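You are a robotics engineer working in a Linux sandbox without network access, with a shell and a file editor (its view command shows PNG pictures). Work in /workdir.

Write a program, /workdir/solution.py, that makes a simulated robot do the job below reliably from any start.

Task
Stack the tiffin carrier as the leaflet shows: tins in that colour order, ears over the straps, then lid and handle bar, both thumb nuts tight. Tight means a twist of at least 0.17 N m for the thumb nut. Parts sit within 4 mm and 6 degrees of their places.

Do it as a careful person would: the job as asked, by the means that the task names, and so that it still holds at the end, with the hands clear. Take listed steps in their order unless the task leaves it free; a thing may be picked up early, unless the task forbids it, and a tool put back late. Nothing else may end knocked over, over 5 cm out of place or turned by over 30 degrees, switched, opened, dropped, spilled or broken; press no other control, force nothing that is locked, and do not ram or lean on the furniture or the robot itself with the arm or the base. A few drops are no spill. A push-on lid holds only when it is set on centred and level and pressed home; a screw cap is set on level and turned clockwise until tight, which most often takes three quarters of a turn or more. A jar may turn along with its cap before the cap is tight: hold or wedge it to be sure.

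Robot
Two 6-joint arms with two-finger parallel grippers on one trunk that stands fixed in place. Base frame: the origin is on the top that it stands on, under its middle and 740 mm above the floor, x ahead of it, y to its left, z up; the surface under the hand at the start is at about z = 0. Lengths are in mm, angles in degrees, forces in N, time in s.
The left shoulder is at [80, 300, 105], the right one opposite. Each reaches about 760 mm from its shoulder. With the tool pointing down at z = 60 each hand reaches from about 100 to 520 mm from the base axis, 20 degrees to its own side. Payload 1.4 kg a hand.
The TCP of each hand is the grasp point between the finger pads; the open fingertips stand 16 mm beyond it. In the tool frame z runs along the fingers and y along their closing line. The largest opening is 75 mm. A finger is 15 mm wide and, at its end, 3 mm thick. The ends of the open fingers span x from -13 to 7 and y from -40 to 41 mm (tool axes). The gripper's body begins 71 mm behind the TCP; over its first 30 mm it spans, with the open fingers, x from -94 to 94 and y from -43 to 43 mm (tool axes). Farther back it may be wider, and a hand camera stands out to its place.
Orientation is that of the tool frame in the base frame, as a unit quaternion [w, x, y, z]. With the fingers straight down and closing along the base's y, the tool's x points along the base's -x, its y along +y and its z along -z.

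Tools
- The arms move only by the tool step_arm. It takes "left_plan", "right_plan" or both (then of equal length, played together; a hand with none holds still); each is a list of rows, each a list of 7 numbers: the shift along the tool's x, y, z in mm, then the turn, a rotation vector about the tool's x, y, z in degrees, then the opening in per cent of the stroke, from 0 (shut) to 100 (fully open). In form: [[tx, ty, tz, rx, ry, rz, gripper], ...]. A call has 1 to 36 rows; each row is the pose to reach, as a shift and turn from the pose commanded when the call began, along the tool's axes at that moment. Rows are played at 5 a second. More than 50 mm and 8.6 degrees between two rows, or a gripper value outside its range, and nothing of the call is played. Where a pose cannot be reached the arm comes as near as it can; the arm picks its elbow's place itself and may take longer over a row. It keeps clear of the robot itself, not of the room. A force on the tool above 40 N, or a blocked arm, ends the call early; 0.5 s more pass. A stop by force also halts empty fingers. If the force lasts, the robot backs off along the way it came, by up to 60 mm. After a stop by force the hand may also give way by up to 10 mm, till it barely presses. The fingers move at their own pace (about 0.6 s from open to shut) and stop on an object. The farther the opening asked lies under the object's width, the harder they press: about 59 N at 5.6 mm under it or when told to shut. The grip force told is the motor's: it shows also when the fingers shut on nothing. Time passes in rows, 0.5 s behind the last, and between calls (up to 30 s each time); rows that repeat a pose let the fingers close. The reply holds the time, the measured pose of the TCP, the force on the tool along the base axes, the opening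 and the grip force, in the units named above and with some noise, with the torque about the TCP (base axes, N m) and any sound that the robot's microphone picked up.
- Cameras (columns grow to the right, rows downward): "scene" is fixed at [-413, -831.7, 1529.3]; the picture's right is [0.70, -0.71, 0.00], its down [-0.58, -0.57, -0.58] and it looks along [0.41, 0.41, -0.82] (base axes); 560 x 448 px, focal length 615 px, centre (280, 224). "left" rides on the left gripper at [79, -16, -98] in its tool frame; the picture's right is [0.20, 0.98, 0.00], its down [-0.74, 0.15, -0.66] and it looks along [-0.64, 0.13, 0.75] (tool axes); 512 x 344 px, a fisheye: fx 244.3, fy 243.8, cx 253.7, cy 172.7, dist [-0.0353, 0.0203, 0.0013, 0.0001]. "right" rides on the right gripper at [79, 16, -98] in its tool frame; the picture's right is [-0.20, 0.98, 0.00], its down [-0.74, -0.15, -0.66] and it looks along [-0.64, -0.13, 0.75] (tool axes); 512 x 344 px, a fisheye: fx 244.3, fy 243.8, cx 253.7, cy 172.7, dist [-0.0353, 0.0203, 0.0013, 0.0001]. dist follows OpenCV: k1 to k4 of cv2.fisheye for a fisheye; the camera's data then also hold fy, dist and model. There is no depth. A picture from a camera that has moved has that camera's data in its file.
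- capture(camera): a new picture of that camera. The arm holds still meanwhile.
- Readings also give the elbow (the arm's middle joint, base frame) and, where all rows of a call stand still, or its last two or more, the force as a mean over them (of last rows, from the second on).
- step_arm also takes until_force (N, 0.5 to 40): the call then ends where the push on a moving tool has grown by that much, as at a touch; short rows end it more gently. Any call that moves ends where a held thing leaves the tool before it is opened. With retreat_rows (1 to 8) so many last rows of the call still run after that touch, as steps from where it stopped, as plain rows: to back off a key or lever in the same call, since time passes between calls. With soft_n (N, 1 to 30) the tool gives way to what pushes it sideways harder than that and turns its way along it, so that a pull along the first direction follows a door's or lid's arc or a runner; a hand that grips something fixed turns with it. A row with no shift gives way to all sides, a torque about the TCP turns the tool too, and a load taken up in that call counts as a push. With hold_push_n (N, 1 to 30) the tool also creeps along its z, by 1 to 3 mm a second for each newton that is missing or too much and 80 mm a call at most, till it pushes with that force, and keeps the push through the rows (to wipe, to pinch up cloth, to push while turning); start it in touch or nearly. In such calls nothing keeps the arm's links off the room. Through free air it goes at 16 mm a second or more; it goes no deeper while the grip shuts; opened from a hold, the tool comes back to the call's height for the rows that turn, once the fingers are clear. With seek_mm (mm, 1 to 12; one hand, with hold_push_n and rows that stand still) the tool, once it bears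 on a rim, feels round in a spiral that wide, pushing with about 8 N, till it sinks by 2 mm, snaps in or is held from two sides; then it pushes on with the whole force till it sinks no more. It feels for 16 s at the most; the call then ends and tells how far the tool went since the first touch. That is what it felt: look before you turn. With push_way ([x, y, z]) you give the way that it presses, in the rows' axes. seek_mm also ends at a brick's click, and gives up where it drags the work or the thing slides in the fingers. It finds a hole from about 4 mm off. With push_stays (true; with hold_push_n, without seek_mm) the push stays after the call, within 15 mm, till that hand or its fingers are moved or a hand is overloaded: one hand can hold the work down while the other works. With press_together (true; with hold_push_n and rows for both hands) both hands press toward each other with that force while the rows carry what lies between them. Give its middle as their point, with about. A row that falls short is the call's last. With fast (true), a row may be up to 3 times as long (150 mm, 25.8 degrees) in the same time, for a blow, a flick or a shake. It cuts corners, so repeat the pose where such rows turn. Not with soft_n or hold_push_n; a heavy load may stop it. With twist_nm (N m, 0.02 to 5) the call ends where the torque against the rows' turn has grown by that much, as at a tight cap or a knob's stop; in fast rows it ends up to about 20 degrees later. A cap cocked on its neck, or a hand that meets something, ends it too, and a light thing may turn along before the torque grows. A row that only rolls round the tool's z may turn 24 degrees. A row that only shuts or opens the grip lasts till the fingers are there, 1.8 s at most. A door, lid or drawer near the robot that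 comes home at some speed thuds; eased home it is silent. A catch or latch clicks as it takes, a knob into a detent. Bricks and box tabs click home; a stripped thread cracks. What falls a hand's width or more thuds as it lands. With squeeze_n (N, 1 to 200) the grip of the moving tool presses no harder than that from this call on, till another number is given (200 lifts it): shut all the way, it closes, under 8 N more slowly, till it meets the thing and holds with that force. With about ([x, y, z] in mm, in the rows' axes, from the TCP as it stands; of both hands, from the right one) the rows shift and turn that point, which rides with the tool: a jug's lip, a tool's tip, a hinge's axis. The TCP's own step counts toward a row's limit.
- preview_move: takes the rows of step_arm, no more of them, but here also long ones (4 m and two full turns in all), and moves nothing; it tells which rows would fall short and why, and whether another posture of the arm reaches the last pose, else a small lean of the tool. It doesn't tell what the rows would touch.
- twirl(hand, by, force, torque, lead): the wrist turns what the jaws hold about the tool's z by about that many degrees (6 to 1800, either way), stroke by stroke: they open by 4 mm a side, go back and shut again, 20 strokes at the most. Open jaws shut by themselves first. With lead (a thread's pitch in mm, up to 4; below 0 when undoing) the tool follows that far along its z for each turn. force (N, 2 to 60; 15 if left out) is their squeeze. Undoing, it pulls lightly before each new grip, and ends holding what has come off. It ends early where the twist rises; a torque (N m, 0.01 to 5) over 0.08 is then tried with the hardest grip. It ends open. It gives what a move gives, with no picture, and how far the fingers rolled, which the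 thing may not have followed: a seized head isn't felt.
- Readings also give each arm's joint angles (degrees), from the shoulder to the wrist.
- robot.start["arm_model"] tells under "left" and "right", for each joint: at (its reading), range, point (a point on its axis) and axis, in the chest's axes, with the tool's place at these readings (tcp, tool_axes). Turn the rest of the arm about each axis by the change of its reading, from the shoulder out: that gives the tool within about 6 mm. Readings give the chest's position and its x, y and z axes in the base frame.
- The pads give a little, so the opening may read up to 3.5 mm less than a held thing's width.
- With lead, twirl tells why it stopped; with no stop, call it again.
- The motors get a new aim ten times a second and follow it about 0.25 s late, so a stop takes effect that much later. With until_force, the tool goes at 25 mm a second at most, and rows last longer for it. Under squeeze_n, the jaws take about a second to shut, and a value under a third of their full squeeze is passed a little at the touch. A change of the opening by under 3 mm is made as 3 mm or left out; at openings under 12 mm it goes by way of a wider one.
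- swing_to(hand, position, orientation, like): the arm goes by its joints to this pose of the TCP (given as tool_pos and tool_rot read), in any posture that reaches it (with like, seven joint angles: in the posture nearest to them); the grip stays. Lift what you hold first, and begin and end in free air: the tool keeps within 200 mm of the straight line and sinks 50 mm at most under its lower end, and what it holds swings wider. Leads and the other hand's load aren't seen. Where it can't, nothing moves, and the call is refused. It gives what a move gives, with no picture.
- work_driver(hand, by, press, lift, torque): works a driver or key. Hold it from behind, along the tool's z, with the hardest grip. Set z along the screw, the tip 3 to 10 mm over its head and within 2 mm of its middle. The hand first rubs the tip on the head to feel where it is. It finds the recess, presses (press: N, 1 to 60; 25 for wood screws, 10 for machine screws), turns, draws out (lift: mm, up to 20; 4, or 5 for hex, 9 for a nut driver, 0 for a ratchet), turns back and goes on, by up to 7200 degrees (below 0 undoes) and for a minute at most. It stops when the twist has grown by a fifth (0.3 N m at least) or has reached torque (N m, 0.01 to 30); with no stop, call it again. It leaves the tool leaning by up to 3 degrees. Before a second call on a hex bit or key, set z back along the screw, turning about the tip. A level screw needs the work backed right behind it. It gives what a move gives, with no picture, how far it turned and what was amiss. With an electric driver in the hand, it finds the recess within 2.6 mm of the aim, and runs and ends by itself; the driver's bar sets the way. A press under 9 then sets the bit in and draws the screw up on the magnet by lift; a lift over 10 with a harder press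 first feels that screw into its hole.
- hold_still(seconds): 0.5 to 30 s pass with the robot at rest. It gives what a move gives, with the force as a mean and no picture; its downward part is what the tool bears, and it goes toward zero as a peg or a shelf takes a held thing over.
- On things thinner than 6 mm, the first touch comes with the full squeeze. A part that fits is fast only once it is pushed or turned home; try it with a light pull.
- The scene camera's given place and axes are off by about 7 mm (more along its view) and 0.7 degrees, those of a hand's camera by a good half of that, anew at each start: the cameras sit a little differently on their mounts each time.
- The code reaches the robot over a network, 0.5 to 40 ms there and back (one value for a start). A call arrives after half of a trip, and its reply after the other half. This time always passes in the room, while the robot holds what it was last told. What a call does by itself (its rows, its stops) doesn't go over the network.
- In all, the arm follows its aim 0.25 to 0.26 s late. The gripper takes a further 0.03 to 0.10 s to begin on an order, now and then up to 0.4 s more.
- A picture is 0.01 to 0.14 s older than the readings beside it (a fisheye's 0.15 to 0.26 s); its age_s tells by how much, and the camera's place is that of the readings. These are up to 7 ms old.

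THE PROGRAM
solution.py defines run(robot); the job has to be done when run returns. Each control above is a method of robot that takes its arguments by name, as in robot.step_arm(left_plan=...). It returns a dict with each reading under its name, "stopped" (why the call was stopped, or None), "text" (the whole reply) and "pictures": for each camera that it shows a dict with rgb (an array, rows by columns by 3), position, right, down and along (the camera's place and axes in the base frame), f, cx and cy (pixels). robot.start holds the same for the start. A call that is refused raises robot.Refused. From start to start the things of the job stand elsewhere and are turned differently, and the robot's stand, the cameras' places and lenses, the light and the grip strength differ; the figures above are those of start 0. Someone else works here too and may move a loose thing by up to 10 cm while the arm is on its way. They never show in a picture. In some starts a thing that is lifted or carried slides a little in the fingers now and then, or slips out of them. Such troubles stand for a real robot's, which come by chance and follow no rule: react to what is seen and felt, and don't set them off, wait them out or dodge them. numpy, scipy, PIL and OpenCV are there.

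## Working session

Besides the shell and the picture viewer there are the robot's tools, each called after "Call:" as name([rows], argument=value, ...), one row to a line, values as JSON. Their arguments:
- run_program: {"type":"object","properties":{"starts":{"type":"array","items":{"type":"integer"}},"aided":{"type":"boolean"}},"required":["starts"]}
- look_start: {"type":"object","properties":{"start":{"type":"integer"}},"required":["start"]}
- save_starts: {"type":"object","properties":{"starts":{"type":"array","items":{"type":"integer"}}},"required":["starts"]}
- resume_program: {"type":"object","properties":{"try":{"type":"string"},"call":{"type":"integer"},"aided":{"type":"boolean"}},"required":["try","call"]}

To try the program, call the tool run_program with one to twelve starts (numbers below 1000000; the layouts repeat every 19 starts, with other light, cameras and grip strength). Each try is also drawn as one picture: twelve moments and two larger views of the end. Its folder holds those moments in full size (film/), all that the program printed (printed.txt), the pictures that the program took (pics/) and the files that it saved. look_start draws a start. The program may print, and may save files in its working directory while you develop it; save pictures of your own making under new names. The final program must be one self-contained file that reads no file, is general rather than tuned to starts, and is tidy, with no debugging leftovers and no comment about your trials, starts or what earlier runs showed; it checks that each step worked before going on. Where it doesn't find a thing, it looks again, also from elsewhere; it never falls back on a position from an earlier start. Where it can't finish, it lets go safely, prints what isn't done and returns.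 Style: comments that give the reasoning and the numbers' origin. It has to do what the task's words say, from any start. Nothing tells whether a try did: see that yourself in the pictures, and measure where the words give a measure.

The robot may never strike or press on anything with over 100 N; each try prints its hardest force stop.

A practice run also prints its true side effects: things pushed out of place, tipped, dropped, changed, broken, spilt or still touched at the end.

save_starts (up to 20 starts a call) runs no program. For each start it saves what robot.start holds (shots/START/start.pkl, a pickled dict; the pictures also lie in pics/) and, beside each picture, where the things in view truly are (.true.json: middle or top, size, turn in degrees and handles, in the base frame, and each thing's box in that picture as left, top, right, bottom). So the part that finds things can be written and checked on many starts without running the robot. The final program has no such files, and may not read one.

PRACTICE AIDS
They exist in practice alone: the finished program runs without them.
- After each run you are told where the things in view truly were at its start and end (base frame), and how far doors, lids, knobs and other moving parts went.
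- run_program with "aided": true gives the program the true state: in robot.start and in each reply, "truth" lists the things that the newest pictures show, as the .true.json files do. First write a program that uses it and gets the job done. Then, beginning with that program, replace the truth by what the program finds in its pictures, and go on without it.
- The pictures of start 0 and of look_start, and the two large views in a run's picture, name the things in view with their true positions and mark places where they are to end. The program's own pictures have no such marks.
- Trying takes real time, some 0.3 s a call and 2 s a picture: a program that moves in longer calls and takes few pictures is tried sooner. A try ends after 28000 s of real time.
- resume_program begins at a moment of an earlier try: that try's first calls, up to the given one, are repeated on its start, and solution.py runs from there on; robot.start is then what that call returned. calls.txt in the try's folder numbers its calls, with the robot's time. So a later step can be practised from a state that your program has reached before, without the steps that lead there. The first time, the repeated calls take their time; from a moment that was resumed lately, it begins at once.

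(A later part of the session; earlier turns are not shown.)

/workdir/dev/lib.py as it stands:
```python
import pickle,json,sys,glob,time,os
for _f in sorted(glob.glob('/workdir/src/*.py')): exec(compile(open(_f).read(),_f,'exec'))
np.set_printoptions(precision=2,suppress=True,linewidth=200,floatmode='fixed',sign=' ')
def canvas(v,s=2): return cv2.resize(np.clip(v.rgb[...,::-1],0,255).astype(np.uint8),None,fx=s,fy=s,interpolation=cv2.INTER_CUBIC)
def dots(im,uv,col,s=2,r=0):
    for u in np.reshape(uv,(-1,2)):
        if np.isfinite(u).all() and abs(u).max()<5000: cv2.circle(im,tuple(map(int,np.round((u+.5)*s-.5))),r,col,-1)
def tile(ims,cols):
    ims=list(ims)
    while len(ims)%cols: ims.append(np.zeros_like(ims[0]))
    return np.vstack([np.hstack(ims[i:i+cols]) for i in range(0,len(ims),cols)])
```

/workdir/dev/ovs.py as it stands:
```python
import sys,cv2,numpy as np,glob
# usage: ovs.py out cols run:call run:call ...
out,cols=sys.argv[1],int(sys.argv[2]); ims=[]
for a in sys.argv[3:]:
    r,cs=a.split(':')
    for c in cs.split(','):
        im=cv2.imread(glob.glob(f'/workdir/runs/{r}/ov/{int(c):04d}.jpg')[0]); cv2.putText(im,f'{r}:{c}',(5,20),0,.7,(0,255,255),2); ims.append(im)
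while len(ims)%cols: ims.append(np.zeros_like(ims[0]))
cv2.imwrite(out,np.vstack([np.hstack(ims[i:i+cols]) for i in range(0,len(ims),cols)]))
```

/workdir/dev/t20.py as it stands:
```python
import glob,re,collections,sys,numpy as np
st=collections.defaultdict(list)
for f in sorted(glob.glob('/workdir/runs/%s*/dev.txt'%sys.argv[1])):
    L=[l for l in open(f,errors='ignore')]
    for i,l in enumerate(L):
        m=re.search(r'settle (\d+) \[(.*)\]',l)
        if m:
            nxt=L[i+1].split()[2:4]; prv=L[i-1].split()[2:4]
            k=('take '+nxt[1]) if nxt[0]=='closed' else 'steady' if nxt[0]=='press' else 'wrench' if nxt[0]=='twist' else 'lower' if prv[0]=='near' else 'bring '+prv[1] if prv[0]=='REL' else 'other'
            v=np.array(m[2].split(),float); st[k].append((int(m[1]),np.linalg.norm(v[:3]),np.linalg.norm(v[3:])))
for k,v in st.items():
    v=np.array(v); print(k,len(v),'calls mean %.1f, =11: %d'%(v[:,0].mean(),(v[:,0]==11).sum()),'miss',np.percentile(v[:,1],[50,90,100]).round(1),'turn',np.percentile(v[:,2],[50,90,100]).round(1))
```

Call:
run_program(starts=[57,58,59,61,62,63,66,67,68,71,72,73], aided=true)

```text
start 57: the program ran to its end; ended at 1212 s after 834 calls; force stops 0; side effects: none; picture: runs/030_start57/film.png
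truly, at the start (base frame, mm): tiffin carrier frame middle [351.0, -191.0, 86.0], turned -84.0 degrees; tiffin tin middle [432.0, -391.0, 31.0], turned 103.0 degrees; tiffin tin middle [236.0, 26.0, 31.0], turned -97.0 degrees; tiffin tin middle [385.0, 7.0, 31.0], turned -97.0 degrees; tiffin lid middle [256.0, -385.0, 22.0], turned 64.0 degrees; handle bar middle [456.0, 129.0, 30.0], turned 162.0 degrees; thumb nut middle [330.0, 177.0, 15.0], turned 58.0 degrees; thumb nut middle [472.0, 192.0, 15.0], turned -29.0 degrees; parts board middle [344.0, -402.0, 4.0], turned -87.0 degrees; tiffin carrier leaflet middle [622.0, -220.0, 133.0], turned -90.0 degrees; parts board middle [318.0, 76.0, 4.0], turned -97.0 degrees; ribbon spool middle [667.0, 435.0, 15.0], turned 90.0 degrees; face towel middle [451.0, -608.0, 24.0], its own corners [[440.0, -542.0, 18.0], [481.0, -619.0, 3.0], [481.0, -547.0, 22.0], [351.0, -703.0, 4.0]], 24% lying open
truly, at the end (base frame, mm): tiffin carrier frame middle [355.0, -191.0, 86.0], turned -93.0 degrees; tiffin tin middle [355.0, -191.0, 31.0], turned -93.0 degrees; tiffin tin middle [355.0, -191.0, 72.0], turned -92.0 degrees; tiffin tin middle [355.0, -192.0, 113.0], turned -93.0 degrees; tiffin lid middle [355.0, -192.0, 143.0], turned 91.0 degrees; handle bar middle [355.0, -190.0, 179.0], turned 88.0 degrees; thumb nut middle [358.0, -122.0, 170.0], turned 28.0 degrees; thumb nut middle [352.0, -259.0, 170.0], turned -72.0 degrees; parts board middle [344.0, -402.0, 4.0], turned -87.0 degrees; face towel middle [451.0, -608.0, 24.0], its own corners [[440.0, -542.0, 18.0], [481.0, -619.0, 3.0], [481.0, -547.0, 22.0], [351.0, -703.0, 4.0]], 24% lying open; parts board middle [318.0, 76.0, 4.0], turned -97.0 degrees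; ribbon spool middle [667.0, 435.0, 15.0], turned 90.0 degrees
left: []

start 58: the program ran to its end; ended at 1494 s after 1169 calls; force stops 0; side effects: none; picture: runs/030_start58/film.png
truly, at the start (base frame, mm): tiffin carrier frame middle [339.0, -197.0, 86.0], turned 156.0 degrees; tiffin tin middle [369.0, -407.0, 31.0], turned -88.0 degrees; tiffin tin middle [192.0, 18.0, 31.0], turned 97.0 degrees; tiffin tin middle [379.0, 7.0, 31.0], turned -90.0 degrees; tiffin lid middle [176.0, -427.0, 22.0], turned -167.0 degrees; handle bar middle [441.0, 192.0, 30.0], turned -85.0 degrees; thumb nut middle [276.0, 214.0, 11.0], turned 4.0 degrees; thumb nut middle [341.0, 221.0, 12.0], turned -6.0 degrees; tiffin carrier leaflet middle [575.0, -213.0, 133.0], turned -89.0 degrees; parts board middle [294.0, -409.0, 4.0], turned -88.0 degrees; parts board middle [304.0, 67.0, 4.0], turned -90.0 degrees; ribbon spool middle [617.0, 435.0, 15.0], turned 90.0 degrees; face towel middle [401.0, -608.0, 24.0], its own corners [[390.0, -542.0, 18.0], [431.0, -619.0, 3.0], [431.0, -547.0, 22.0], [301.0, -703.0, 4.0]], 24% lying open
truly, at the end (base frame, mm): tiffin carrier frame middle [335.0, -190.0, 86.0], turned 145.0 degrees; tiffin tin middle [336.0, -190.0, 31.0], turned -35.0 degrees; tiffin tin middle [336.0, -190.0, 72.0], turned -35.0 degrees; tiffin tin middle [335.0, -190.0, 113.0], turned 145.0 degrees; tiffin lid middle [336.0, -189.0, 143.0], turned -95.0 degrees; handle bar middle [337.0, -190.0, 179.0], turned 145.0 degrees; thumb nut middle [392.0, -230.0, 170.0], turned 108.0 degrees; thumb nut middle [279.0, -151.0, 170.0], turned 55.0 degrees; parts board middle [294.0, -409.0, 4.0], turned -88.0 degrees; face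 towel middle [401.0, -608.0, 24.0], its own corners [[390.0, -542.0, 18.0], [431.0, -619.0, 3.0], [431.0, -547.0, 22.0], [301.0, -703.0, 4.0]], 24% lying open; ribbon spool middle [617.0, 435.0, 15.0], turned 90.0 degrees; parts board middle [304.0, 67.0, 4.0], turned -90.0 degrees; gift napkin middle [411.0, -778.0, 18.0], its own corners [[356.0, -854.0, 25.0], [456.0, -819.0, 2.0], [456.0, -820.0, 20.0], [312.0, -774.0, 5.0]], 22% lying open; tiffin carrier leaflet middle [575.0, -213.0, 133.0], turned -89.0 degrees
Setback: the handle bar doesn't go on.
left: []

start 59: the program ran to its end; ended at 1262 s after 849 calls; force stops 0; side effects: none; picture: runs/030_start59/film.png
truly, at the start (base frame, mm): tiffin carrier frame middle [343.0, -36.0, 86.0], turned 44.0 degrees; tiffin tin middle [419.0, -298.0, 31.0], turned 91.0 degrees; tiffin tin middle [240.0, 159.0, 31.0], turned 96.0 degrees; tiffin tin middle [429.0, 168.0, 31.0], turned -88.0 degrees; tiffin lid middle [235.0, -243.0, 22.0], turned 78.0 degrees; handle bar middle [350.0, 281.0, 30.0], turned 2.0 degrees; thumb nut middle [451.0, 333.0, 15.0], turned 166.0 degrees; thumb nut middle [311.0, 347.0, 15.0], turned 179.0 degrees; parts board middle [337.0, -257.0, 4.0], turned -92.0 degrees; parts board middle [352.0, 226.0, 4.0], turned -88.0 degrees; face towel middle [451.0, -458.0, 24.0], its own corners [[440.0, -392.0, 18.0], [481.0, -469.0, 3.0], [481.0, -397.0, 22.0], [351.0, -553.0, 4.0]], 24% lying open; tiffin carrier leaflet middle [636.0, -43.0, 133.0], turned -90.0 degrees; gift napkin middle [461.0, -628.0, 18.0], its own corners [[406.0, -704.0, 25.0], [506.0, -669.0, 2.0], [506.0, -670.0, 20.0], [362.0, -624.0, 5.0]], 22% lying open; ribbon spool middle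 [677.0, -595.0, 15.0], turned 90.0 degrees
truly, at the end (base frame, mm): tiffin carrier frame middle [343.0, -37.0, 86.0], turned 38.0 degrees; tiffin tin middle [343.0, -37.0, 31.0], turned -142.0 degrees; tiffin tin middle [343.0, -37.0, 72.0], turned 39.0 degrees; tiffin tin middle [343.0, -37.0, 113.0], turned -142.0 degrees; tiffin lid middle [343.0, -37.0, 143.0], turned 125.0 degrees; handle bar middle [344.0, -37.0, 179.0], turned 38.0 degrees; thumb nut middle [397.0, 5.0, 170.0], turned 52.0 degrees; thumb nut middle [289.0, -79.0, 170.0], turned 46.0 degrees; face towel middle [451.0, -458.0, 24.0], its own corners [[440.0, -392.0, 18.0], [481.0, -469.0, 3.0], [481.0, -397.0, 22.0], [351.0, -553.0, 4.0]], 24% lying open; parts board middle [352.0, 226.0, 4.0], turned -88.0 degrees; parts board middle [337.0, -257.0, 4.0], turned -92.0 degrees; gift napkin middle [461.0, -628.0, 18.0], its own corners [[406.0, -704.0, 25.0], [506.0, -669.0, 2.0], [506.0, -670.0, 20.0], [362.0, -624.0, 5.0]], 22% lying open
left: []

start 61: the program ran to its end; ended at 1264 s after 835 calls; force stops 0; side effects: none; picture: runs/030_start61/film.png
truly, at the start (base frame, mm): tiffin carrier frame middle [308.0, -139.0, 86.0], turned -14.0 degrees; tiffin tin middle [431.0, -347.0, 31.0], turned -96.0 degrees; tiffin tin middle [242.0, 62.0, 31.0], turned -91.0 degrees; tiffin tin middle [392.0, 60.0, 31.0], turned -91.0 degrees; tiffin lid middle [251.0, -359.0, 22.0], turned -41.0 degrees; handle bar middle [405.0, 250.0, 30.0], turned 84.0 degrees; thumb nut middle [317.0, 275.0, 12.0], turned -174.0 degrees; thumb nut middle [327.0, 199.0, 15.0], turned 72.0 degrees; parts board middle [357.0, -340.0, 4.0], turned -96.0 degrees; parts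 board middle [317.0, 121.0, 4.0], turned -91.0 degrees; tiffin carrier leaflet middle [634.0, -167.0, 133.0], turned -91.0 degrees; face towel middle [451.0, -558.0, 24.0], its own corners [[440.0, -492.0, 18.0], [481.0, -569.0, 3.0], [481.0, -497.0, 22.0], [351.0, -653.0, 4.0]], 24% lying open; ribbon spool middle [667.0, 485.0, 15.0], turned 90.0 degrees
truly, at the end (base frame, mm): tiffin carrier frame middle [307.0, -138.0, 86.0], turned -17.0 degrees; tiffin tin middle [307.0, -138.0, 31.0], turned -17.0 degrees; tiffin tin middle [307.0, -139.0, 72.0], turned 163.0 degrees; tiffin tin middle [306.0, -139.0, 113.0], turned 163.0 degrees; tiffin lid middle [305.0, -139.0, 143.0], turned 29.0 degrees; handle bar middle [308.0, -138.0, 179.0], turned 162.0 degrees; thumb nut middle [241.0, -118.0, 170.0], turned -55.0 degrees; thumb nut middle [372.0, -159.0, 170.0], turned -43.0 degrees; parts board middle [357.0, -340.0, 4.0], turned -96.0 degrees; face towel middle [451.0, -558.0, 24.0], its own corners [[440.0, -492.0, 18.0], [481.0, -569.0, 3.0], [481.0, -497.0, 22.0], [351.0, -653.0, 4.0]], 24% lying open; parts board middle [317.0, 121.0, 4.0], turned -91.0 degrees; gift napkin middle [461.0, -728.0, 18.0], its own corners [[406.0, -804.0, 25.0], [506.0, -769.0, 2.0], [506.0, -770.0, 20.0], [362.0, -724.0, 5.0]], 22% lying open
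left: []

start 62: the program ran to its end; ended at 1245 s after 867 calls; force stops 0; side effects: none; picture: runs/030_start62/film.png
truly, at the start (base frame, mm): tiffin carrier frame middle [328.0, -185.0, 86.0], turned -84.0 degrees; tiffin tin middle [375.0, -442.0, 31.0], turned -178.0 degrees; tiffin tin middle [191.0, 10.0, 31.0], turned 175.0 degrees; tiffin tin middle [377.0, 0.0, 31.0], turned -90.0 degrees; tiffin lid middle [183.0, -400.0, 22.0], turned 4.0 degrees; handle bar middle [257.0, 216.0, 29.0], turned -87.0 degrees; thumb nut middle [326.0, 163.0, 15.0], turned 128.0 degrees; thumb nut middle [423.0, 143.0, 15.0], turned -22.0 degrees; tiffin carrier leaflet middle [575.0, -213.0, 133.0], turned -92.0 degrees; parts board middle [296.0, -415.0, 4.0], turned -89.0 degrees; parts board middle [302.0, 60.0, 4.0], turned -90.0 degrees; ribbon spool middle [617.0, 435.0, 15.0], turned 90.0 degrees; face towel middle [401.0, -608.0, 24.0], its own corners [[390.0, -542.0, 18.0], [431.0, -619.0, 3.0], [431.0, -547.0, 22.0], [301.0, -703.0, 4.0]], 24% lying open
truly, at the end (base frame, mm): tiffin carrier frame middle [331.0, -186.0, 86.0], turned -89.0 degrees; tiffin tin middle [332.0, -186.0, 31.0], turned -89.0 degrees; tiffin tin middle [332.0, -187.0, 72.0], turned 91.0 degrees; tiffin tin middle [332.0, -187.0, 113.0], turned -89.0 degrees; tiffin lid middle [333.0, -186.0, 143.0], turned 11.0 degrees; handle bar middle [332.0, -186.0, 179.0], turned -89.0 degrees; thumb nut middle [330.0, -118.0, 170.0], turned 52.0 degrees; thumb nut middle [332.0, -255.0, 170.0], turned -58.0 degrees; parts board middle [296.0, -415.0, 4.0], turned -89.0 degrees; face towel middle [401.0, -608.0, 24.0], its own corners [[390.0, -542.0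, 18.0], [431.0, -619.0, 3.0], [431.0, -547.0, 22.0], [301.0, -703.0, 4.0]], 24% lying open; ribbon spool middle [617.0, 435.0, 15.0], turned 90.0 degrees; parts board middle [302.0, 60.0, 4.0], turned -90.0 degrees; gift napkin middle [411.0, -778.0, 18.0], its own corners [[356.0, -854.0, 25.0], [456.0, -819.0, 2.0], [456.0, -820.0, 20.0], [312.0, -774.0, 5.0]], 22% lying open; tiffin carrier leaflet middle [575.0, -213.0, 133.0], turned -92.0 degrees
left: []

start 63: the program ran to its end; ended at 1283 s after 920 calls; force stops 0; side effects: none; picture: runs/030_start63/film.png
truly, at the start (base frame, mm): tiffin carrier frame middle [295.0, -204.0, 86.0], turned -80.0 degrees; tiffin tin middle [393.0, -406.0, 31.0], turned -90.0 degrees; tiffin tin middle [232.0, 3.0, 31.0], turned -88.0 degrees; tiffin tin middle [377.0, -9.0, 31.0], turned 88.0 degrees; tiffin lid middle [187.0, -431.0, 22.0], turned 56.0 degrees; handle bar middle [267.0, 122.0, 30.0], turned 4.0 degrees; thumb nut middle [409.0, 179.0, 15.0], turned -96.0 degrees; thumb nut middle [308.0, 214.0, 11.0], turned -64.0 degrees; parts board middle [318.0, -407.0, 4.0], turned -90.0 degrees; tiffin carrier leaflet middle [577.0, -195.0, 133.0], turned -90.0 degrees; parts board middle [304.0, 66.0, 4.0], turned -88.0 degrees; ribbon spool middle [617.0, 435.0, 15.0], turned 90.0 degrees; face towel middle [401.0, -608.0, 24.0], its own corners [[390.0, -542.0, 18.0], [431.0, -619.0, 3.0], [431.0, -547.0, 22.0], [301.0, -703.0, 4.0]], 24% lying open
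truly, at the end (base frame, mm): tiffin carrier frame middle [294.0, -208.0, 86.0], turned -86.0 degrees; tiffin tin middle [294.0, -208.0, 31.0], turned -86.0 degrees; tiffin tin middle [294.0, -209.0, 72.0], turned -86.0 degrees; tiffin tin middle [294.0, -209.0, 113.0], turned 94.0 degrees; tiffin lid middle [293.0, -209.0, 143.0], turned 84.0 degrees; handle bar middle [295.0, -208.0, 179.0], turned -86.0 degrees; thumb nut middle [298.0, -276.0, 170.0], turned -176.0 degrees; thumb nut middle [290.0, -140.0, 170.0], turned 56.0 degrees; parts board middle [318.0, -407.0, 4.0], turned -90.0 degrees; face towel middle [401.0, -608.0, 24.0], its own corners [[390.0, -542.0, 18.0], [431.0, -619.0, 3.0], [431.0, -547.0, 22.0], [301.0, -703.0, 4.0]], 24% lying open; ribbon spool middle [617.0, 435.0, 15.0], turned 90.0 degrees; parts board middle [304.0, 66.0, 4.0], turned -88.0 degrees; gift napkin middle [411.0, -778.0, 18.0], its own corners [[356.0, -854.0, 25.0], [456.0, -819.0, 2.0], [456.0, -820.0, 20.0], [312.0, -774.0, 5.0]], 22% lying open
left: []

start 66: the program ran to its end; ended at 1172 s after 800 calls; force stops 0; side effects: none; picture: runs/030_start66/film.png
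truly, at the start (base frame, mm): tiffin carrier frame middle [290.0, -67.0, 86.0], turned -3.0 degrees; tiffin tin middle [442.0, -262.0, 31.0], turned -91.0 degrees; tiffin tin middle [277.0, 150.0, 31.0], turned -90.0 degrees; tiffin tin middle [427.0, 150.0, 31.0], turned -90.0 degrees; tiffin lid middle [263.0, -258.0, 22.0], turned 17.0 degrees; handle bar middle [352.0, 265.0, 30.0], turned 0.0 degrees; thumb nut middle [476.0, 306.0, 15.0], turned -108.0 degrees; thumb nut middle [311.0, 349.0, 15.0], turned -176.0 degrees; parts board middle [367.0, -261.0, 4.0], turned -91.0 degrees; parts board middle [352.0, 210.0, 4.0], turned -90.0 degrees; face towel middle [451.0, -458.0, 24.0], its own corners [[440.0, -392.0, 18.0], [481.0, -469.0, 3.0], [481.0, -397.0, 22.0], [351.0, -553.0, 4.0]], 24% lying open; tiffin carrier leaflet middle [627.0, -45.0, 133.0], turned -90.0 degrees; gift napkin middle [461.0, -628.0, 18.0], its own corners [[406.0, -704.0, 25.0], [506.0, -669.0, 2.0], [506.0, -670.0, 20.0], [362.0, -624.0, 5.0]], 22% lying open; ribbon spool middle [667.0, 585.0, 15.0], turned 90.0 degrees
truly, at the end (base frame, mm): tiffin carrier frame middle [287.0, -68.0, 86.0], turned -6.0 degrees; tiffin tin middle [288.0, -68.0, 31.0], turned -6.0 degrees; tiffin tin middle [287.0, -67.0, 72.0], turned 174.0 degrees; tiffin tin middle [287.0, -68.0, 113.0], turned 174.0 degrees; tiffin lid middle [287.0, -67.0, 143.0], turned 44.0 degrees; handle bar middle [287.0, -67.0, 179.0], turned -6.0 degrees; thumb nut middle [219.0, -61.0, 170.0], turned 123.0 degrees; thumb nut middle [355.0, -74.0, 170.0], turned 106.0 degrees; face towel middle [451.0, -458.0, 24.0], its own corners [[440.0, -392.0, 18.0], [481.0, -469.0, 3.0], [481.0, -397.0, 22.0],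 [351.0, -553.0, 4.0]], 24% lying open; parts board middle [352.0, 210.0, 4.0], turned -90.0 degrees; gift napkin middle [461.0, -628.0, 18.0], its own corners [[406.0, -704.0, 25.0], [506.0, -669.0, 2.0], [506.0, -670.0, 20.0], [362.0, -624.0, 5.0]], 22% lying open; parts board middle [367.0, -261.0, 4.0], turned -91.0 degrees
left: []

start 67: the program ran to its end; ended at 1439 s after 1123 calls; force stops 0; side effects: none; picture: runs/030_start67/film.png
truly, at the start (base frame, mm): tiffin carrier frame middle [382.0, -47.0, 86.0], turned 27.0 degrees; tiffin tin middle [426.0, -251.0, 31.0], turned -91.0 degrees; tiffin tin middle [236.0, 154.0, 31.0], turned 26.0 degrees; tiffin tin middle [427.0, 150.0, 31.0], turned -90.0 degrees; tiffin lid middle [249.0, -242.0, 22.0], turned 179.0 degrees; handle bar middle [352.0, 265.0, 30.0], turned 0.0 degrees; thumb nut middle [307.0, 322.0, 15.0], turned 90.0 degrees; thumb nut middle [486.0, 317.0, 15.0], turned -117.0 degrees; parts board middle [351.0, -249.0, 4.0], turned -91.0 degrees; parts board middle [352.0, 210.0, 4.0], turned -90.0 degrees; face towel middle [451.0, -458.0, 24.0], its own corners [[440.0, -392.0, 18.0], [481.0, -469.0, 3.0], [481.0, -397.0, 22.0], [351.0, -553.0, 4.0]], 24% lying open; tiffin carrier leaflet middle [631.0, -64.0, 133.0], turned -88.0 degrees; gift napkin middle [461.0, -628.0, 18.0], its own corners [[406.0, -704.0, 25.0], [506.0, -669.0, 2.0], [506.0, -670.0, 20.0], [362.0, -624.0, 5.0]], 22% lying open; ribbon spool middle [677.0, -595.0, 15.0], turned 90.0 degrees
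truly, at the end (base frame, mm): tiffin carrier frame middle [381.0, -47.0, 86.0], turned 21.0 degrees; tiffin tin middle [382.0, -47.0, 31.0], turned -159.0 degrees; tiffin tin middle [381.0, -47.0, 72.0], turned 21.0 degrees; tiffin tin middle [381.0, -47.0, 113.0], turned -159.0 degrees; tiffin lid middle [381.0, -46.0, 143.0], turned -144.0 degrees; handle bar middle [380.0, -47.0, 179.0], turned 21.0 degrees; thumb nut middle [318.0, -72.0, 170.0], turned 13.0 degrees; thumb nut middle [445.0, -22.0, 170.0], turned 88.0 degrees; face towel middle [451.0, -458.0, 24.0], its own corners [[440.0, -392.0, 18.0], [481.0, -469.0, 3.0], [481.0, -397.0, 22.0], [351.0, -553.0, 4.0]], 24% lying open; parts board middle [352.0, 210.0, 4.0], turned -90.0 degrees; parts board middle [351.0, -249.0, 4.0], turned -91.0 degrees; gift napkin middle [461.0, -628.0, 18.0], its own corners [[406.0, -704.0, 25.0], [506.0, -669.0, 2.0], [506.0, -670.0, 20.0], [362.0, -624.0, 5.0]], 22% lying open
left: []

start 68: the program ran to its end; ended at 1219 s after 903 calls; force stops 0; side effects: none; picture: runs/030_start68/film.png
truly, at the start (base frame, mm): tiffin carrier frame middle [359.0, -141.0, 86.0], turned 111.0 degrees; tiffin tin middle [386.0, -350.0, 31.0], turned -88.0 degrees; tiffin tin middle [227.0, 50.0, 31.0], turned -90.0 degrees; tiffin tin middle [377.0, 50.0, 31.0], turned -90.0 degrees; tiffin lid middle [223.0, -345.0, 22.0], turned -170.0 degrees; handle bar middle [302.0, 165.0, 30.0], turned 0.0 degrees; thumb nut middle [283.0, 259.0, 9.0], turned -89.0 degrees; thumb nut middle [278.0, 215.0, 15.0], turned -148.0 degrees; parts board middle [311.0, -353.0, 4.0], turned -88.0 degrees; parts board middle [302.0, 110.0, 4.0], turned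 -90.0 degrees; tiffin carrier leaflet middle [582.0, -120.0, 133.0], turned -89.0 degrees; face towel middle [401.0, -558.0, 24.0], its own corners [[390.0, -492.0, 18.0], [431.0, -569.0, 3.0], [431.0, -497.0, 22.0], [301.0, -653.0, 4.0]], 24% lying open; ribbon spool middle [617.0, 485.0, 15.0], turned 90.0 degrees; gift napkin middle [411.0, -728.0, 18.0], its own corners [[356.0, -804.0, 25.0], [456.0, -769.0, 2.0], [456.0, -770.0, 20.0], [312.0, -724.0, 5.0]], 22% lying open
truly, at the end (base frame, mm): tiffin carrier frame middle [361.0, -138.0, 86.0], turned 102.0 degrees; tiffin tin middle [361.0, -138.0, 31.0], turned -78.0 degrees; tiffin tin middle [362.0, -139.0, 72.0], turned -78.0 degrees; tiffin tin middle [362.0, -138.0, 113.0], turned -78.0 degrees; tiffin lid middle [362.0, -136.0, 143.0], turned -113.0 degrees; handle bar middle [361.0, -139.0, 179.0], turned -78.0 degrees; thumb nut middle [375.0, -205.0, 170.0], turned 31.0 degrees; thumb nut middle [347.0, -71.0, 170.0], turned 134.0 degrees; face towel middle [401.0, -558.0, 24.0], its own corners [[390.0, -492.0, 18.0], [431.0, -569.0, 3.0], [431.0, -497.0, 22.0], [301.0, -653.0, 4.0]], 24% lying open; parts board middle [311.0, -353.0, 4.0], turned -88.0 degrees; parts board middle [302.0, 110.0, 4.0], turned -90.0 degrees; gift napkin middle [411.0, -728.0, 18.0], its own corners [[356.0, -804.0, 25.0], [456.0, -769.0, 2.0], [456.0, -770.0, 20.0], [312.0, -724.0, 5.0]], 22% lying open; ribbon spool middle [617.0, 485.0, 15.0], turned 90.0 degrees
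left: []

start 71: the program ran to its end; ended at 1439 s after 1022 calls; force stops 0; side effects: none; picture: runs/030_start71/film.png
truly, at the start (base frame, mm): tiffin carrier frame middle [382.0, -67.0, 86.0], turned -91.0 degrees; tiffin tin middle [420.0, -255.0, 31.0], turned -90.0 degrees; tiffin tin middle [245.0, 167.0, 31.0], turned -96.0 degrees; tiffin tin middle [394.0, 151.0, 31.0], turned -96.0 degrees; tiffin lid middle [259.0, -265.0, 22.0], turned 18.0 degrees; handle bar middle [407.0, 265.0, 30.0], turned 177.0 degrees; thumb nut middle [309.0, 376.0, 12.0], turned -2.0 degrees; thumb nut middle [430.0, 328.0, 15.0], turned 78.0 degrees; parts board middle [345.0, -254.0, 4.0], turned -90.0 degrees; parts board middle [326.0, 219.0, 4.0], turned -96.0 degrees; face towel middle [451.0, -458.0, 24.0], its own corners [[440.0, -392.0, 18.0], [481.0, -469.0, 3.0], [481.0, -397.0, 22.0], [351.0, -553.0, 4.0]], 24% lying open; tiffin carrier leaflet middle [611.0, -38.0, 133.0], turned -91.0 degrees; gift napkin middle [461.0, -628.0, 18.0], its own corners [[406.0, -704.0, 25.0], [506.0, -669.0, 2.0], [506.0, -670.0, 20.0], [362.0, -624.0, 5.0]], 22% lying open; ribbon spool middle [677.0, -595.0, 15.0], turned 90.0 degrees
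truly, at the end (base frame, mm): tiffin carrier frame middle [380.0, -61.0, 86.0], turned -96.0 degrees; tiffin tin middle [381.0, -62.0, 31.0], turned -95.0 degrees; tiffin tin middle [381.0, -62.0, 72.0], turned -96.0 degrees; tiffin tin middle [381.0, -62.0, 113.0], turned -96.0 degrees; tiffin lid middle [383.0, -61.0, 143.0], turned 75.0 degrees; handle bar middle [381.0, -61.0, 179.0], turned 85.0 degrees; thumb nut middle [374.0, -129.0, 170.0], turned 61.0 degrees; thumb nut middle [387.0, 7.0, 170.0], turned -88.0 degrees; parts board middle [326.0, 219.0, 4.0], turned -96.0 degrees; face towel middle [451.0, -458.0, 24.0], its own corners [[440.0, -392.0, 18.0], [481.0, -469.0, 3.0], [481.0, -397.0, 22.0], [351.0, -553.0, 4.0]], 24% lying open; parts board middle [344.0, -254.0, 4.0], turned -90.0 degrees; gift napkin middle [461.0, -628.0, 18.0], its own corners [[406.0, -704.0, 25.0], [506.0, -669.0, 2.0], [506.0, -670.0, 20.0], [362.0, -624.0, 5.0]], 22% lying open
left: []

start 72: the program ran to its end; ended at 1328 s after 960 calls; force stops 0; side effects: none; picture: runs/030_start72/film.png
truly, at the start (base frame, mm): tiffin carrier frame middle [349.0, -147.0, 86.0], turned -98.0 degrees; tiffin tin middle [409.0, -327.0, 31.0], turned 3.0 degrees; tiffin tin middle [228.0, 91.0, 31.0], turned -97.0 degrees; tiffin tin middle [384.0, 55.0, 31.0], turned 70.0 degrees; tiffin lid middle [241.0, -366.0, 22.0], turned -177.0 degrees; handle bar middle [316.0, 196.0, 30.0], turned -7.0 degrees; thumb nut middle [352.0, 259.0, 15.0], turned -88.0 degrees; thumb nut middle [447.0, 245.0, 15.0], turned -52.0 degrees; parts board middle [347.0, -348.0, 4.0], turned -90.0 degrees; parts board middle [309.0, 141.0, 4.0], turned -97.0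 degrees; tiffin carrier leaflet middle [629.0, -156.0, 133.0], turned -92.0 degrees; face towel middle [451.0, -558.0, 24.0], its own corners [[440.0, -492.0, 18.0], [481.0, -569.0, 3.0], [481.0, -497.0, 22.0], [351.0, -653.0, 4.0]], 24% lying open
truly, at the end (base frame, mm): tiffin carrier frame middle [354.0, -141.0, 86.0], turned -109.0 degrees; tiffin tin middle [355.0, -141.0, 31.0], turned 71.0 degrees; tiffin tin middle [355.0, -142.0, 72.0], turned -109.0 degrees; tiffin tin middle [354.0, -143.0, 113.0], turned 37.0 degrees; tiffin lid middle [354.0, -142.0, 143.0], turned -114.0 degrees; handle bar middle [354.0, -142.0, 179.0], turned -109.0 degrees; thumb nut middle [331.0, -206.0, 170.0], turned -14.0 degrees; thumb nut middle [376.0, -77.0, 170.0], turned 143.0 degrees; parts board middle [347.0, -348.0, 4.0], turned -90.0 degrees; face towel middle [451.0, -558.0, 24.0], its own corners [[440.0, -492.0, 18.0], [481.0, -569.0, 3.0], [481.0, -497.0, 22.0], [351.0, -653.0, 4.0]], 24% lying open; parts board middle [309.0, 141.0, 4.0], turned -97.0 degrees; gift napkin middle [461.0, -728.0, 18.0], its own corners [[406.0, -804.0, 25.0], [506.0, -769.0, 2.0], [506.0, -770.0, 20.0], [362.0, -724.0, 5.0]], 22% lying open
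Setback: a move of the right arm fell short (stopped in row 6 (right hand): the held thing left the tool; the commanded pose is now the measured one).
left: []

start 73: the program ran to its end; ended at 1253 s after 857 calls; force stops 0; side effects: none; picture: runs/030_start73/film.png
truly, at the start (base frame, mm): tiffin carrier frame middle [297.0, -145.0, 86.0], turned 34.0 degrees; tiffin tin middle [420.0, -362.0, 31.0], turned -93.0 degrees; tiffin tin middle [256.0, 69.0, 31.0], turned 3.0 degrees; tiffin tin middle [428.0, 52.0, 31.0], turned -90.0 degrees; tiffin lid middle [225.0, -376.0, 22.0], turned 25.0 degrees; handle bar middle [353.0, 168.0, 30.0], turned 0.0 degrees; thumb nut middle [309.0, 225.0, 15.0], turned 90.0 degrees; thumb nut middle [473.0, 209.0, 15.0], turned 85.0 degrees; parts board middle [345.0, -359.0, 4.0], turned -93.0 degrees; parts board middle [353.0, 113.0, 4.0], turned -90.0 degrees; tiffin carrier leaflet middle [624.0, -155.0, 133.0], turned -93.0 degrees; face towel middle [451.0, -558.0, 24.0], its own corners [[440.0, -492.0, 18.0], [481.0, -569.0, 3.0], [481.0, -497.0, 22.0], [351.0, -653.0, 4.0]], 24% lying open
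truly, at the end (base frame, mm): tiffin carrier frame middle [299.0, -144.0, 86.0], turned 27.0 degrees; tiffin tin middle [299.0, -145.0, 31.0], turned 27.0 degrees; tiffin tin middle [299.0, -144.0, 72.0], turned 26.0 degrees; tiffin tin middle [299.0, -145.0, 113.0], turned -153.0 degrees; tiffin lid middle [298.0, -146.0, 143.0], turned 86.0 degrees; handle bar middle [299.0, -145.0, 179.0], turned 27.0 degrees; thumb nut middle [360.0, -114.0, 170.0], turned 8.0 degrees; thumb nut middle [237.0, -175.0, 170.0], turned 7.0 degrees; parts board middle [345.0, -359.0, 4.0], turned -93.0 degrees; face towel middle [451.0, -558.0, 24.0], its own corners [[440.0, -492.0, 18.0], [481.0, -569.0, 3.0], [481.0, -497.0, 22.0], [351.0, -653.0, 4.0]], 24% lying open; parts board middle [353.0, 113.0, 4.0], turned -90.0 degrees; gift napkin middle [461.0, -728.0, 18.0], its own corners [[406.0, -804.0, 25.0], [506.0, -769.0, 2.0], [506.0, -770.0, 20.0], [362.0, -724.0, 5.0]], 22% lying open
left: []
```

```bash
cd /workdir; grep -av "TRUTH\| best " runs/030_start72/dev.txt | grep -a -B6 -A10 SETBACK | cut -c1-170 | sed 's/lea5:[^ ]* //; s/bar6:[^ ]* //'; python3 dev/t20.py 030; grep -a "dipped" runs/030*/dev.txt | awk '{split($1,a,":"); k=substr(a[1],15,2); c[k" "$4]++} END{for(k in c) print k,c[k]}' | sort | paste - - - 
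```

```text
569 764s settle 11 [-1.15  1.32  1.46 -0.20 -0.59 -0.04]
570 765s closed thumb nut 22.9 50.6 [ 0.97  3.00  0.59 -0.38 -0.02 -0.18]
573 768s look r 0.2 nut8:0.88/48/12 | 
573 768s   REL nut err [-333.45  -49.51  116.88] 0.00 true [400.87  50.23  54.00] 6.00 tilt 1 0
573 768s in hand [ 0.30  1.45 -0.30  0.67  6.69 -0.00] [1.54 0.60 0.42 0.69 0.46 0.46] sag [ 0.02 -0.01 -0.08  0.02  0.00 -0.00]
574 771s NOTE step_arm {'stopped': 'stopped in row 6 (right hand): the held thing left the tool; the commanded pose is now the measured one', 'stopped in row 6 (right han
574 771s SETBACK a move of the right arm fell short (stopped in row 6 (right hand): the held thing left the tool; the commanded pose is now the measured one) ['screw_on',
580 777s look r 0.3  | nut8:0.33/85/-1
580 777s   REL nut err [-311.68   35.78  155.88] 0.00 true [379.10 -35.06  15.00] -23.00 tilt 0 0
584 782s look r 0.4 lid3:0.86/41/1 tin2:0.64/51/4 nut7:0.98/66/2 fra4:0.65/101/1 | tin1:0.32/32/-1 tin0:0.36/48/-1
584 782s   REL nut err [-0.76  1.19  0.61] 0.00 true [ 68.59  -0.65 170.00] -63.00 tilt 0 0
589 790s look l 0.5 lid3:0.74/37/3 tin2:0.70/21/3 tin0:0.66/30/2 nut7:0.80/54/3 fra4:0.74/73/7 nut8:1.00/66/0 | tin1:0.28/23/-1 bar6:0.35/47/-1
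589 790s   REL nut err [-0.62  1.09  0.41] 0.00 true [ 68.59  -0.65 170.00] -63.00 tilt 0 0
592 795s look l 0.1 nut8:0.95/65/1 | 
592 795s   REL nut err [-0.62  1.10  0.42] 0.00 true [ 68.59  -0.65 170.00] -63.00 tilt 0 0
595 798s look l 0.1 nut8:1.00/68/23 | 
595 798s   REL nut err [-0.63  1.10  0.42] 0.00 true [ 68.59  -0.65 170.00] -63.00 tilt 0 0
take tin 36 calls mean 1.6, =11: 0 miss [1.5 1.8 2. ] turn [0.2 0.4 0.6]
bring tin 36 calls mean 3.4, =11: 0 miss [1.9 2.4 2.5] turn [0.4 0.7 0.8]
lower 48 calls mean 3.0, =11: 3 miss [0.9 1.2 3.5] turn [0.3 0.4 0.5]
take lid 12 calls mean 2.8, =11: 1 miss [0.8 1.1 2.1] turn [0.3 0.6 0.8]
bring lid 12 calls mean 1.5, =11: 0 miss [1.6 2.4 2.5] turn [0.4 0.8 0.9]
take handle 15 calls mean 2.5, =11: 0 miss [1.3 1.8 1.8] turn [0.3 0.4 0.5]
bring bar 13 calls mean 2.9, =11: 0 miss [2.1 2.2 2.5] turn [0.5 0.7 0.7]
take thumb 40 calls mean 3.9, =11: 6 miss [0.9 2.  5.1] turn [0.2 0.4 0.6]
bring nut 24 calls mean 1.3, =11: 0 miss [1.4 2.2 2.4] turn [0.3 0.6 0.9]
steady 24 calls mean 0.7, =11: 0 miss [1.2 1.8 1.9] turn [0.3 0.6 0.7]
wrench 68 calls mean 3.1, =11: 4 miss [0.9 1.1 1.6] turn [0.2 0.4 0.5]
57 handle 1	57 thumb 2	57 tin 6
58 handle 13	58 thumb 2	58 tin 7
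59 handle 1	59 thumb 2	59 tin 6
61 handle 1	61 thumb 2	61 tin 7
62 handle 1	62 thumb 2	62 tin 6
63 handle 1	63 thumb 2	63 tin 7
66 handle 1	66 thumb 2	66 tin 6
67 handle 1	67 thumb 2	67 tin 6
68 handle 1	68 thumb 2	68 tin 7
71 handle 1	71 thumb 2	71 tin 6
72 handle 1	72 thumb 3	72 tin 6
73 handle 1	73 thumb 2	73 tin 6
```

```bash
cd /workdir; grep -av "TRUTH\| best " runs/030_start58/dev.txt | sed -n '/closed handle/,/CHECKPOINT 7/p' | grep -a -B1 "dipped\|SETBACK\|in hand" | grep -av "^--\|look" | cut -c1-170 | head -50
```

```text
263 302s in hand [-0.87 -0.22  0.60 -1.30  0.33 -0.15] [0.66 0.45 0.55 0.74 0.25 0.30] sag [ 0.02 -0.01 -0.08  0.01  0.01  0.00]
296 330s   REL bar err [ 2.52 -2.21  2.30] 0.49 true [ -3.05   1.93 195.00] 0.00 tilt 1 0
296 330s dipped handle bar [0.00 0.00 0.00] seen [ 0.51 -0.53  2.56  0.50  0.64  2.43] tilt 0.6 [-2.8, -1.5, 2.2]
324 355s   REL bar err [ 2.20 -2.75  1.25] 0.32 true [ -3.05   1.93 195.00] 0.00 tilt 1 0
324 355s dipped handle bar [0.00 0.00 0.00] seen [0.81 0.06 1.58 0.81 0.83 1.32] tilt 1.0 [-2.2, -1.8, 2.2]
348 373s   REL bar err [ 2.36 -2.28  2.32] -0.17 true [ -2.13   2.33 194.00] 0.00 tilt 1 0
348 373s dipped handle bar [-0.64  0.09  0.03] seen [-0.25 -0.08  1.60 -0.25 -0.48  1.44] tilt 0.6 [-3.2, -2.5, 1.9]
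368 388s   REL bar err [ 2.75 -2.39  1.18] -0.17 true [ -4.37   2.43 195.00] 0.00 tilt 1 0
368 388s dipped handle bar [ 0.85 -0.08 -0.24] seen [ 1.55 -0.27  1.60  1.55 -0.67  1.16] tilt 1.1 [-2.9, -1.8, 2.1]
393 406s   REL bar err [ 2.45 -2.64  1.03] -0.23 true [ -3.05   1.93 195.00] 1.00 tilt 1 0
393 406s dipped handle bar [-0.19  0.02  0.74] seen [ 0.44 -0.66  1.79  0.42  1.17  0.68] tilt 1.3 [-1.7, -0.9, 1.2]
411 421s   REL bar err [ 2.33 -2.42  1.21] 0.22 true [ -3.96   1.52 195.00] -1.00 tilt 1 0
411 421s dipped handle bar [-0.12  0.12 -0.76] seen [ 1.53  1.48  1.73  1.51 -0.39  1.09] tilt 1.0 [-2.0, -2.6, 1.1]
439 442s   REL bar err [ 2.16 -2.10  2.10] -0.06 true [ -1.73   1.42 194.00] 0.00 tilt 1 0
439 442s dipped handle bar [-1.36  0.02  0.04] seen [-0.53  0.33  1.60 -0.53  0.18  1.01] tilt 1.1 [-3.3, -1.7, 0.9]
471 466s   REL bar err [ 2.61 -2.25  1.03] 0.11 true [ -5.28   2.03 195.00] 0.00 tilt 1 0
471 466s dipped handle bar [ 2.43 -0.26 -0.01] seen [ 2.54 -0.56  1.65  2.54 -0.31  0.84] tilt 1.8 [-1.6, -1.4, 3.0]
487 478s   REL bar err [ 1.76 -2.53  0.96] 0.35 true [ -5.28   2.03 195.00] 0.00 tilt 0 0
487 478s dipped handle bar [ 0.93 -0.21  0.49] seen [ 3.34 -0.84  1.78  3.34 -0.01  0.59] tilt 2.5 [-2.1, -3.1, 0.7]
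518 501s   REL bar err [ 1.74 -2.66  1.08] 0.31 true [ -3.45   2.84 195.00] -1.00 tilt 2 0
518 501s dipped handle bar [ 0.51 -0.03 -0.77] seen [ 1.63  0.32  1.56  1.62 -1.34  1.01] tilt 0.9 [-3.4, -2.3, 2.7]
551 526s   REL bar err [ 1.19 -2.73  1.27] 0.63 true [  0.10   2.23 194.00] 0.00 tilt 1 0
551 526s dipped handle bar [-1.55  0.27  0.50] seen [-1.56 -0.76  1.38 -1.58  0.75 -0.42] tilt 1.5 [-2.1, 0.0, 1.0]
587 553s   REL bar err [ 1.29 -2.81  2.06] -0.13 true [  0.51   1.32 193.00] 1.00 tilt 2 0
587 553s dipped handle bar [-2.84  0.33  0.51] seen [-2.18  0.08  1.52 -2.21  2.16 -0.98] tilt 1.4 [-1.5, -2.1, -0.1]
589 559s SETBACK the handle bar doesn't go on ['put_bar', 'mate']
617 599s in hand [ 1.22 -0.00  0.44 -0.04  0.56  0.11] [0.75 0.42 0.82 1.09 1.01 0.37] sag [ 0.01 -0.08  0.05 -0.08 -0.01 -0.02]
636 616s   REL bar err [-0.46 -0.43  2.25] -0.01 true [ -0.51  -1.32 185.00] 0.00 tilt 3 0
636 616s dipped handle bar [0.00 0.00 0.00] seen [ 0.63  1.29 -6.45  0.61  1.25 -8.62] tilt 1.6 [-0.8, -0.1, -2.7]
```

```bash
cd /workdir; grep -av "TRUTH\| best " runs/030_start72/dev.txt | sed -n '1,/CHECKPOINT 2/p' | cut -c1-170 | sed 's/lea5:[^ ]* //; s/bar6:[^ ]* //; s/nut.:[^ ]* //g'; grep -av "TRUTH\| best " runs/030_start72/dev.txt | sed -n '/CHECKPOINT 4/,/CHECKPOINT 5/p' | cut -c1-150 | sed 's/lea5:[^ ]* //; s/bar6:[^ ]* //; s/nut.:[^ ]* //g'
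```

```text
8 12s look r 2.0 tin0:0.88/164/0 tin1:0.74/118/3 | 
11 18s look r 1.2 tin0:0.83/166/2 lid3:0.90/69/1 | 
14 23s look r 1.3 lid3:0.95/63/1 tin0:0.77/166/2 | 
17 29s look r 2.0 tin1:0.72/141/3 tin0:0.62/40/5 lid3:1.00/24/3 tin2:0.92/165/1 fra4:0.80/218/11 | 
20 35s look r 0.9 tin2:0.82/157/1 fra4:0.72/217/2 | tin1:0.51/57/-1
24 44s look l 0.3 tin2:0.96/79/9 tin1:0.81/164/4 | 
27 49s look l 1.3 tin1:0.66/63/3 tin2:0.97/62/3 | 
30 54s look l 0.6 tin2:0.99/156/1 tin1:0.71/153/7 fra4:0.81/166/21 | 
30 54s CHECKPOINT 1
34 62s look r 0.3 tin0:0.99/111/7 fra4:0.73/120/18 | 
34 62s order [0.93 1.00 0.98]
34 62s CHECKPOINT 2
157 180s CHECKPOINT 4
157 180s order [1.00]
160 185s look r 0.4 tin1:0.73/157/5 | 
161 187s settle 0 [ 1.02 -0.16  1.49  0.24 -0.14  0.01]
162 188s closed tin 3.7 51.5 [-1.91 -0.15 -0.74 -0.04 -0.14 -0.12]
165 191s look r 0.7 tin1:0.81/108/23 | nut8:0.57/33/-1
165 191s in hand [ 4.18 -3.42  1.48 -0.61  0.36 -8.35] [0.38 0.67 0.66 0.21 0.24 0.71] sag [ 0.03 -0.07 -0.05 -0.07 -0.01  0.00]
168 196s look r 0.4 tin1:0.81/109/0 tin2:0.99/76/5 fra4:0.54/59/3 | 
168 196s   REL tin err [-0.63  1.44  0.35] 32.17 true [ -0.49   3.97 198.00] -32.00 tilt 2 0
170 198s settle 2 [-1.78 -0.68 -0.38 -0.01 -0.36 -0.06]
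172 199s look r 0.4 tin1:0.78/108/0 tin2:0.99/68/4 fra4:0.67/62/0 | 
172 199s   REL tin err [-0.38  1.51  1.20] 33.10 true [ -2.23   1.74 210.00] -33.00 tilt 4 0
175 203s look r 0.4 tin1:0.81/108/5 tin2:0.99/75/1 fra4:0.56/56/8 | tin0:0.57/28/-1
175 203s   REL tin err [-0.71  0.98  1.14] 33.74 true [ -0.24   1.99 170.00] -33.00 tilt 0 0
177 205s aim [2.0, 2.1, 0.9] h 3.1
179 206s look r 0.3 tin1:0.84/108/4 tin2:0.99/74/3 | tin0:0.57/26/-1 fra4:0.45/57/-1
179 206s   REL tin err [0.20 0.75 0.44] 33.96 true [ -0.12   0.99 171.00] -33.00 tilt 0 0
180 207s aim [1.5, 0.9] h 3.9
183 209s look r 0.4 tin1:0.84/108/2 tin2:0.99/70/0 fra4:0.63/44/15 | tin0:0.53/28/-1
183 209s   REL tin err [-0.64  1.00  0.48] 33.29 true [  1.11  -0.87 159.00] -33.00 tilt 2 0
183 209s dipped tin [0.00 0.00 0.00] seen [ 0.56 -0.33 -7.69  0.54  0.36 -9.94] tilt 1.6 [-1.2, -0.8, -0.9]
185 210s look r 0.4 tin1:0.83/108/0 tin2:0.99/70/1 fra4:0.66/45/7 | tin0:0.53/28/-1
185 210s   REL tin err [-0.72  1.06  0.38] 33.36 true [  1.11  -0.87 159.00] -33.00 tilt 2 0
188 212s look r 0.5 tin1:0.86/102/0 tin2:0.99/70/1 fra4:0.62/50/6 | tin0:0.53/32/-1
188 212s   REL tin err [-0.52  1.34  0.76] 34.09 true [ -1.11   0.87 155.00] -34.00 tilt 0 0
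189 214s aim [2.9, 0.6] h 3.6
191 215s look r 0.3 tin1:0.86/102/0 tin2:0.99/71/2 fra4:0.54/47/5 | tin0:0.59/30/-1
191 215s   REL tin err [0.00 1.18 0.77] 34.06 true [ -0.99  -0.12 155.00] -34.00 tilt 1 0
191 215s aim [0.9] h 3.7
194 217s look r 0.3 tin1:0.87/103/2 tin2:0.96/66/1 fra4:0.74/61/4 | tin0:0.50/36/-1
194 217s   REL tin err [0.14 1.10 1.21] 33.88 true [  0.12  -0.99 144.00] -34.00 tilt 2 0
194 217s dipped tin [0.00 0.00 0.00] seen [ 0.33  0.17 -5.85  0.32 -0.12 -7.54] tilt 1.3 [-0.8, 0.1, -1.3]
197 220s look r 0.7 tin1:0.86/98/0 tin2:0.77/45/2 fra4:0.75/77/3 | tin0:0.59/39/-1
197 220s   REL tin err [0.18 1.70 1.08] 33.81 true [ -0.87  -1.11 120.00] -34.00 tilt 0 0
197 220s   near [-0.68  0.62  8.28  0.08 -0.03 -0.19] [1.5, 0.8, -0.1]
197 220s settle 0 [-0.51 -0.07  0.61 -0.00 -0.02 -0.20]
200 223s look r 0.8 tin1:0.85/100/3 tin2:0.76/39/1 tin0:0.63/39/1 fra4:0.80/77/0 | 
200 223s   REL tin err [-0.19  1.25 -0.13] 33.88 true [  0.24  -1.99 113.00] -34.00 tilt 0 0
200 223s   down [ 0.09 -0.78  0.07 -0.13 -0.11 -0.12] [0.8, 0.9, 4.9]
204 228s look r 0.4 tin1:0.88/126/8 tin2:0.62/40/2 fra4:0.64/72/1 | tin0:0.50/34/-1
208 232s look r 0.5 tin1:0.83/147/4 tin2:0.76/39/2 fra4:0.64/106/1 | tin0:0.42/38/-1
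208 232s   sits tin True [ 0.10 -1.55 -0.26 -0.50 -0.13 -2.81] rise 0.2
208 232s CHECKPOINT 5
```

```bash
cd /workdir; cat dev/t13.py dev/events.py dev/truthcmp.py; rm -f /tmp/a.jpg; python3 dev/ovs.py /tmp/a.jpg 2 030_start72:8,160,165,208; python3 -c "
import cv2; im=cv2.imread('/tmp/a.jpg'); cv2.imwrite('/tmp/a.jpg',cv2.resize(im,None,fx=.8,fy=.8,interpolation=cv2.INTER_AREA))"
```

```text
# usage: t13.py run [upto] [overlay] ; runs the present perception through a run's recorded events
exec(open('/workdir/dev/lib.py').read()); exec(open('/workdir/dev/harness.py').read())
if 'rel_error' not in globals(): exec(open('/workdir/dev/truthcmp.py').read())
def stream(path):
    with open(path,'rb') as f:
        while True:
            try: yield pickle.load(f)
            except Exception: return
def dec(r):
    r=dict(r); r['pictures']={k:{**p,'rgb':cv2.imdecode(p['rgb'],1)} for k,p in r.get('pictures',{}).items()}; return r
class Rp:
    class Refused(Exception): pass
    def __init__(s,calls): s.calls,s.start,s.i=calls,dec(calls[0][2]),0
    def hold_still(s,**k): return s.calls[s.i-1][2]
    def capture(s,**k): noted('capture',s.calls[s.i][2]); return dec(s.calls[s.i][2])
def rerun(run_,upto=10**9,overlay=False,each=None,skip=lambda n,stack:False):
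    calls=list(stream(f'/workdir/runs/{run_}/calls.pkl')); rb=Rp(calls); W=World(rb)
    DEV.update(out=f'/tmp/rp/{run_}',log=None,overlay=overlay); os.makedirs(DEV['out'],exist_ok=True)
    for n,name,a,W.settling,arms,stack in stream(f'/workdir/runs/{run_}/events.pkl'):
        if n>upto: break
        a=[W.bodies[x[1]] if isinstance(x,tuple) else x for x in a]
        for arm,(arm.q,arm.travelled,arm.width) in zip(W.arms,arms): pass
        rb.i=DEV['n']=n+2*(name=='look')
        if name=='look' and skip(n+2,stack): continue
        try: r=getattr(W,name)(*a)
        except Setback as e: say('SKIP',name,e); continue
        if name=='look':
            for arm in W.arms:
                e=arm.held and rel_error(W,arm.held)
                if e: say('   REL',arm.held.name.split()[-1],e[0].round(1),'yaw %.1f'%e[1],'true',e[2].round(1),'%.0f'%e[3],'tilt',*e[4:],stack[-4:])
            if each: each(W,a[0],r,stack)
    report(W)
    return W
if __name__=='__main__' and len(sys.argv)>1 and sys.argv[0].endswith('t13.py'):
    rerun(sys.argv[1],int(sys.argv[2]) if len(sys.argv)>2 else 10**9,len(sys.argv)>3)


def log_events():
    depth = [0]
    def wrap_(name):
        inner = getattr(World, name)
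        def outer(self, *a):
            if not depth[0] and DEV.get('events'):
                enc = lambda x: ('B', self.bodies.index(x)) if isinstance(x, Body) else x
                pickle.dump((DEV['n'], name, [enc(x) for x in a], self.settling, [(arm.q, arm.travelled.copy(), arm.width) for arm in self.arms], [f.name for f in traceback.extract_stack()[-9:-1]]), DEV['events']); DEV['events'].flush()
            depth[0] += 1
            try: return inner(self, *a)
            finally: depth[0] -= 1
        setattr(World, name, outer)
    for name in ('loosen', 'hand_over', 'assume', 'forget', 'look', 'search_stack'): wrap_(name)


log_events()


def truth_pose(part):
    h = {TIN: 22.5, FRAME: 86.5, NUT: 7, LID: 13.5, BAR: 21.8, LEAFLET: 130}[part.shape]
    ts = [t for t in DEV['truth'] if t['name'] == TRUE_NAMES[part.shape]]
    if not ts or part.T is None: return None
    c = apply(part.place(), [0, 0, h])
    return c, min(ts, key=lambda t: np.linalg.norm(c - t['centre']))


def rel_error(W, p):
    """(estimate - truth) of a part in the frame's axes, yaw error, true place, true yaw, tilts."""
    a, b = truth_pose(p), truth_pose(W.frame)
    if a and b:
        (c, t), (_, f) = a, b
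        y = heading(W.frame.place()[:3, 0]); fy = y + wrap(f['yaw'] - y, 180)
        tr = apply(inv(upright([*f['centre'][:2], 0], fy)), t['centre'])
        return apply(inv(W.frame.place()), c) - tr, 0 if p.shape.round else wrap(heading(p.place()[:3, 0]) - y - t['yaw'] + fy, 180), tr, wrap(t['yaw'] - fy, 180), t['tilt'], f['tilt']
```

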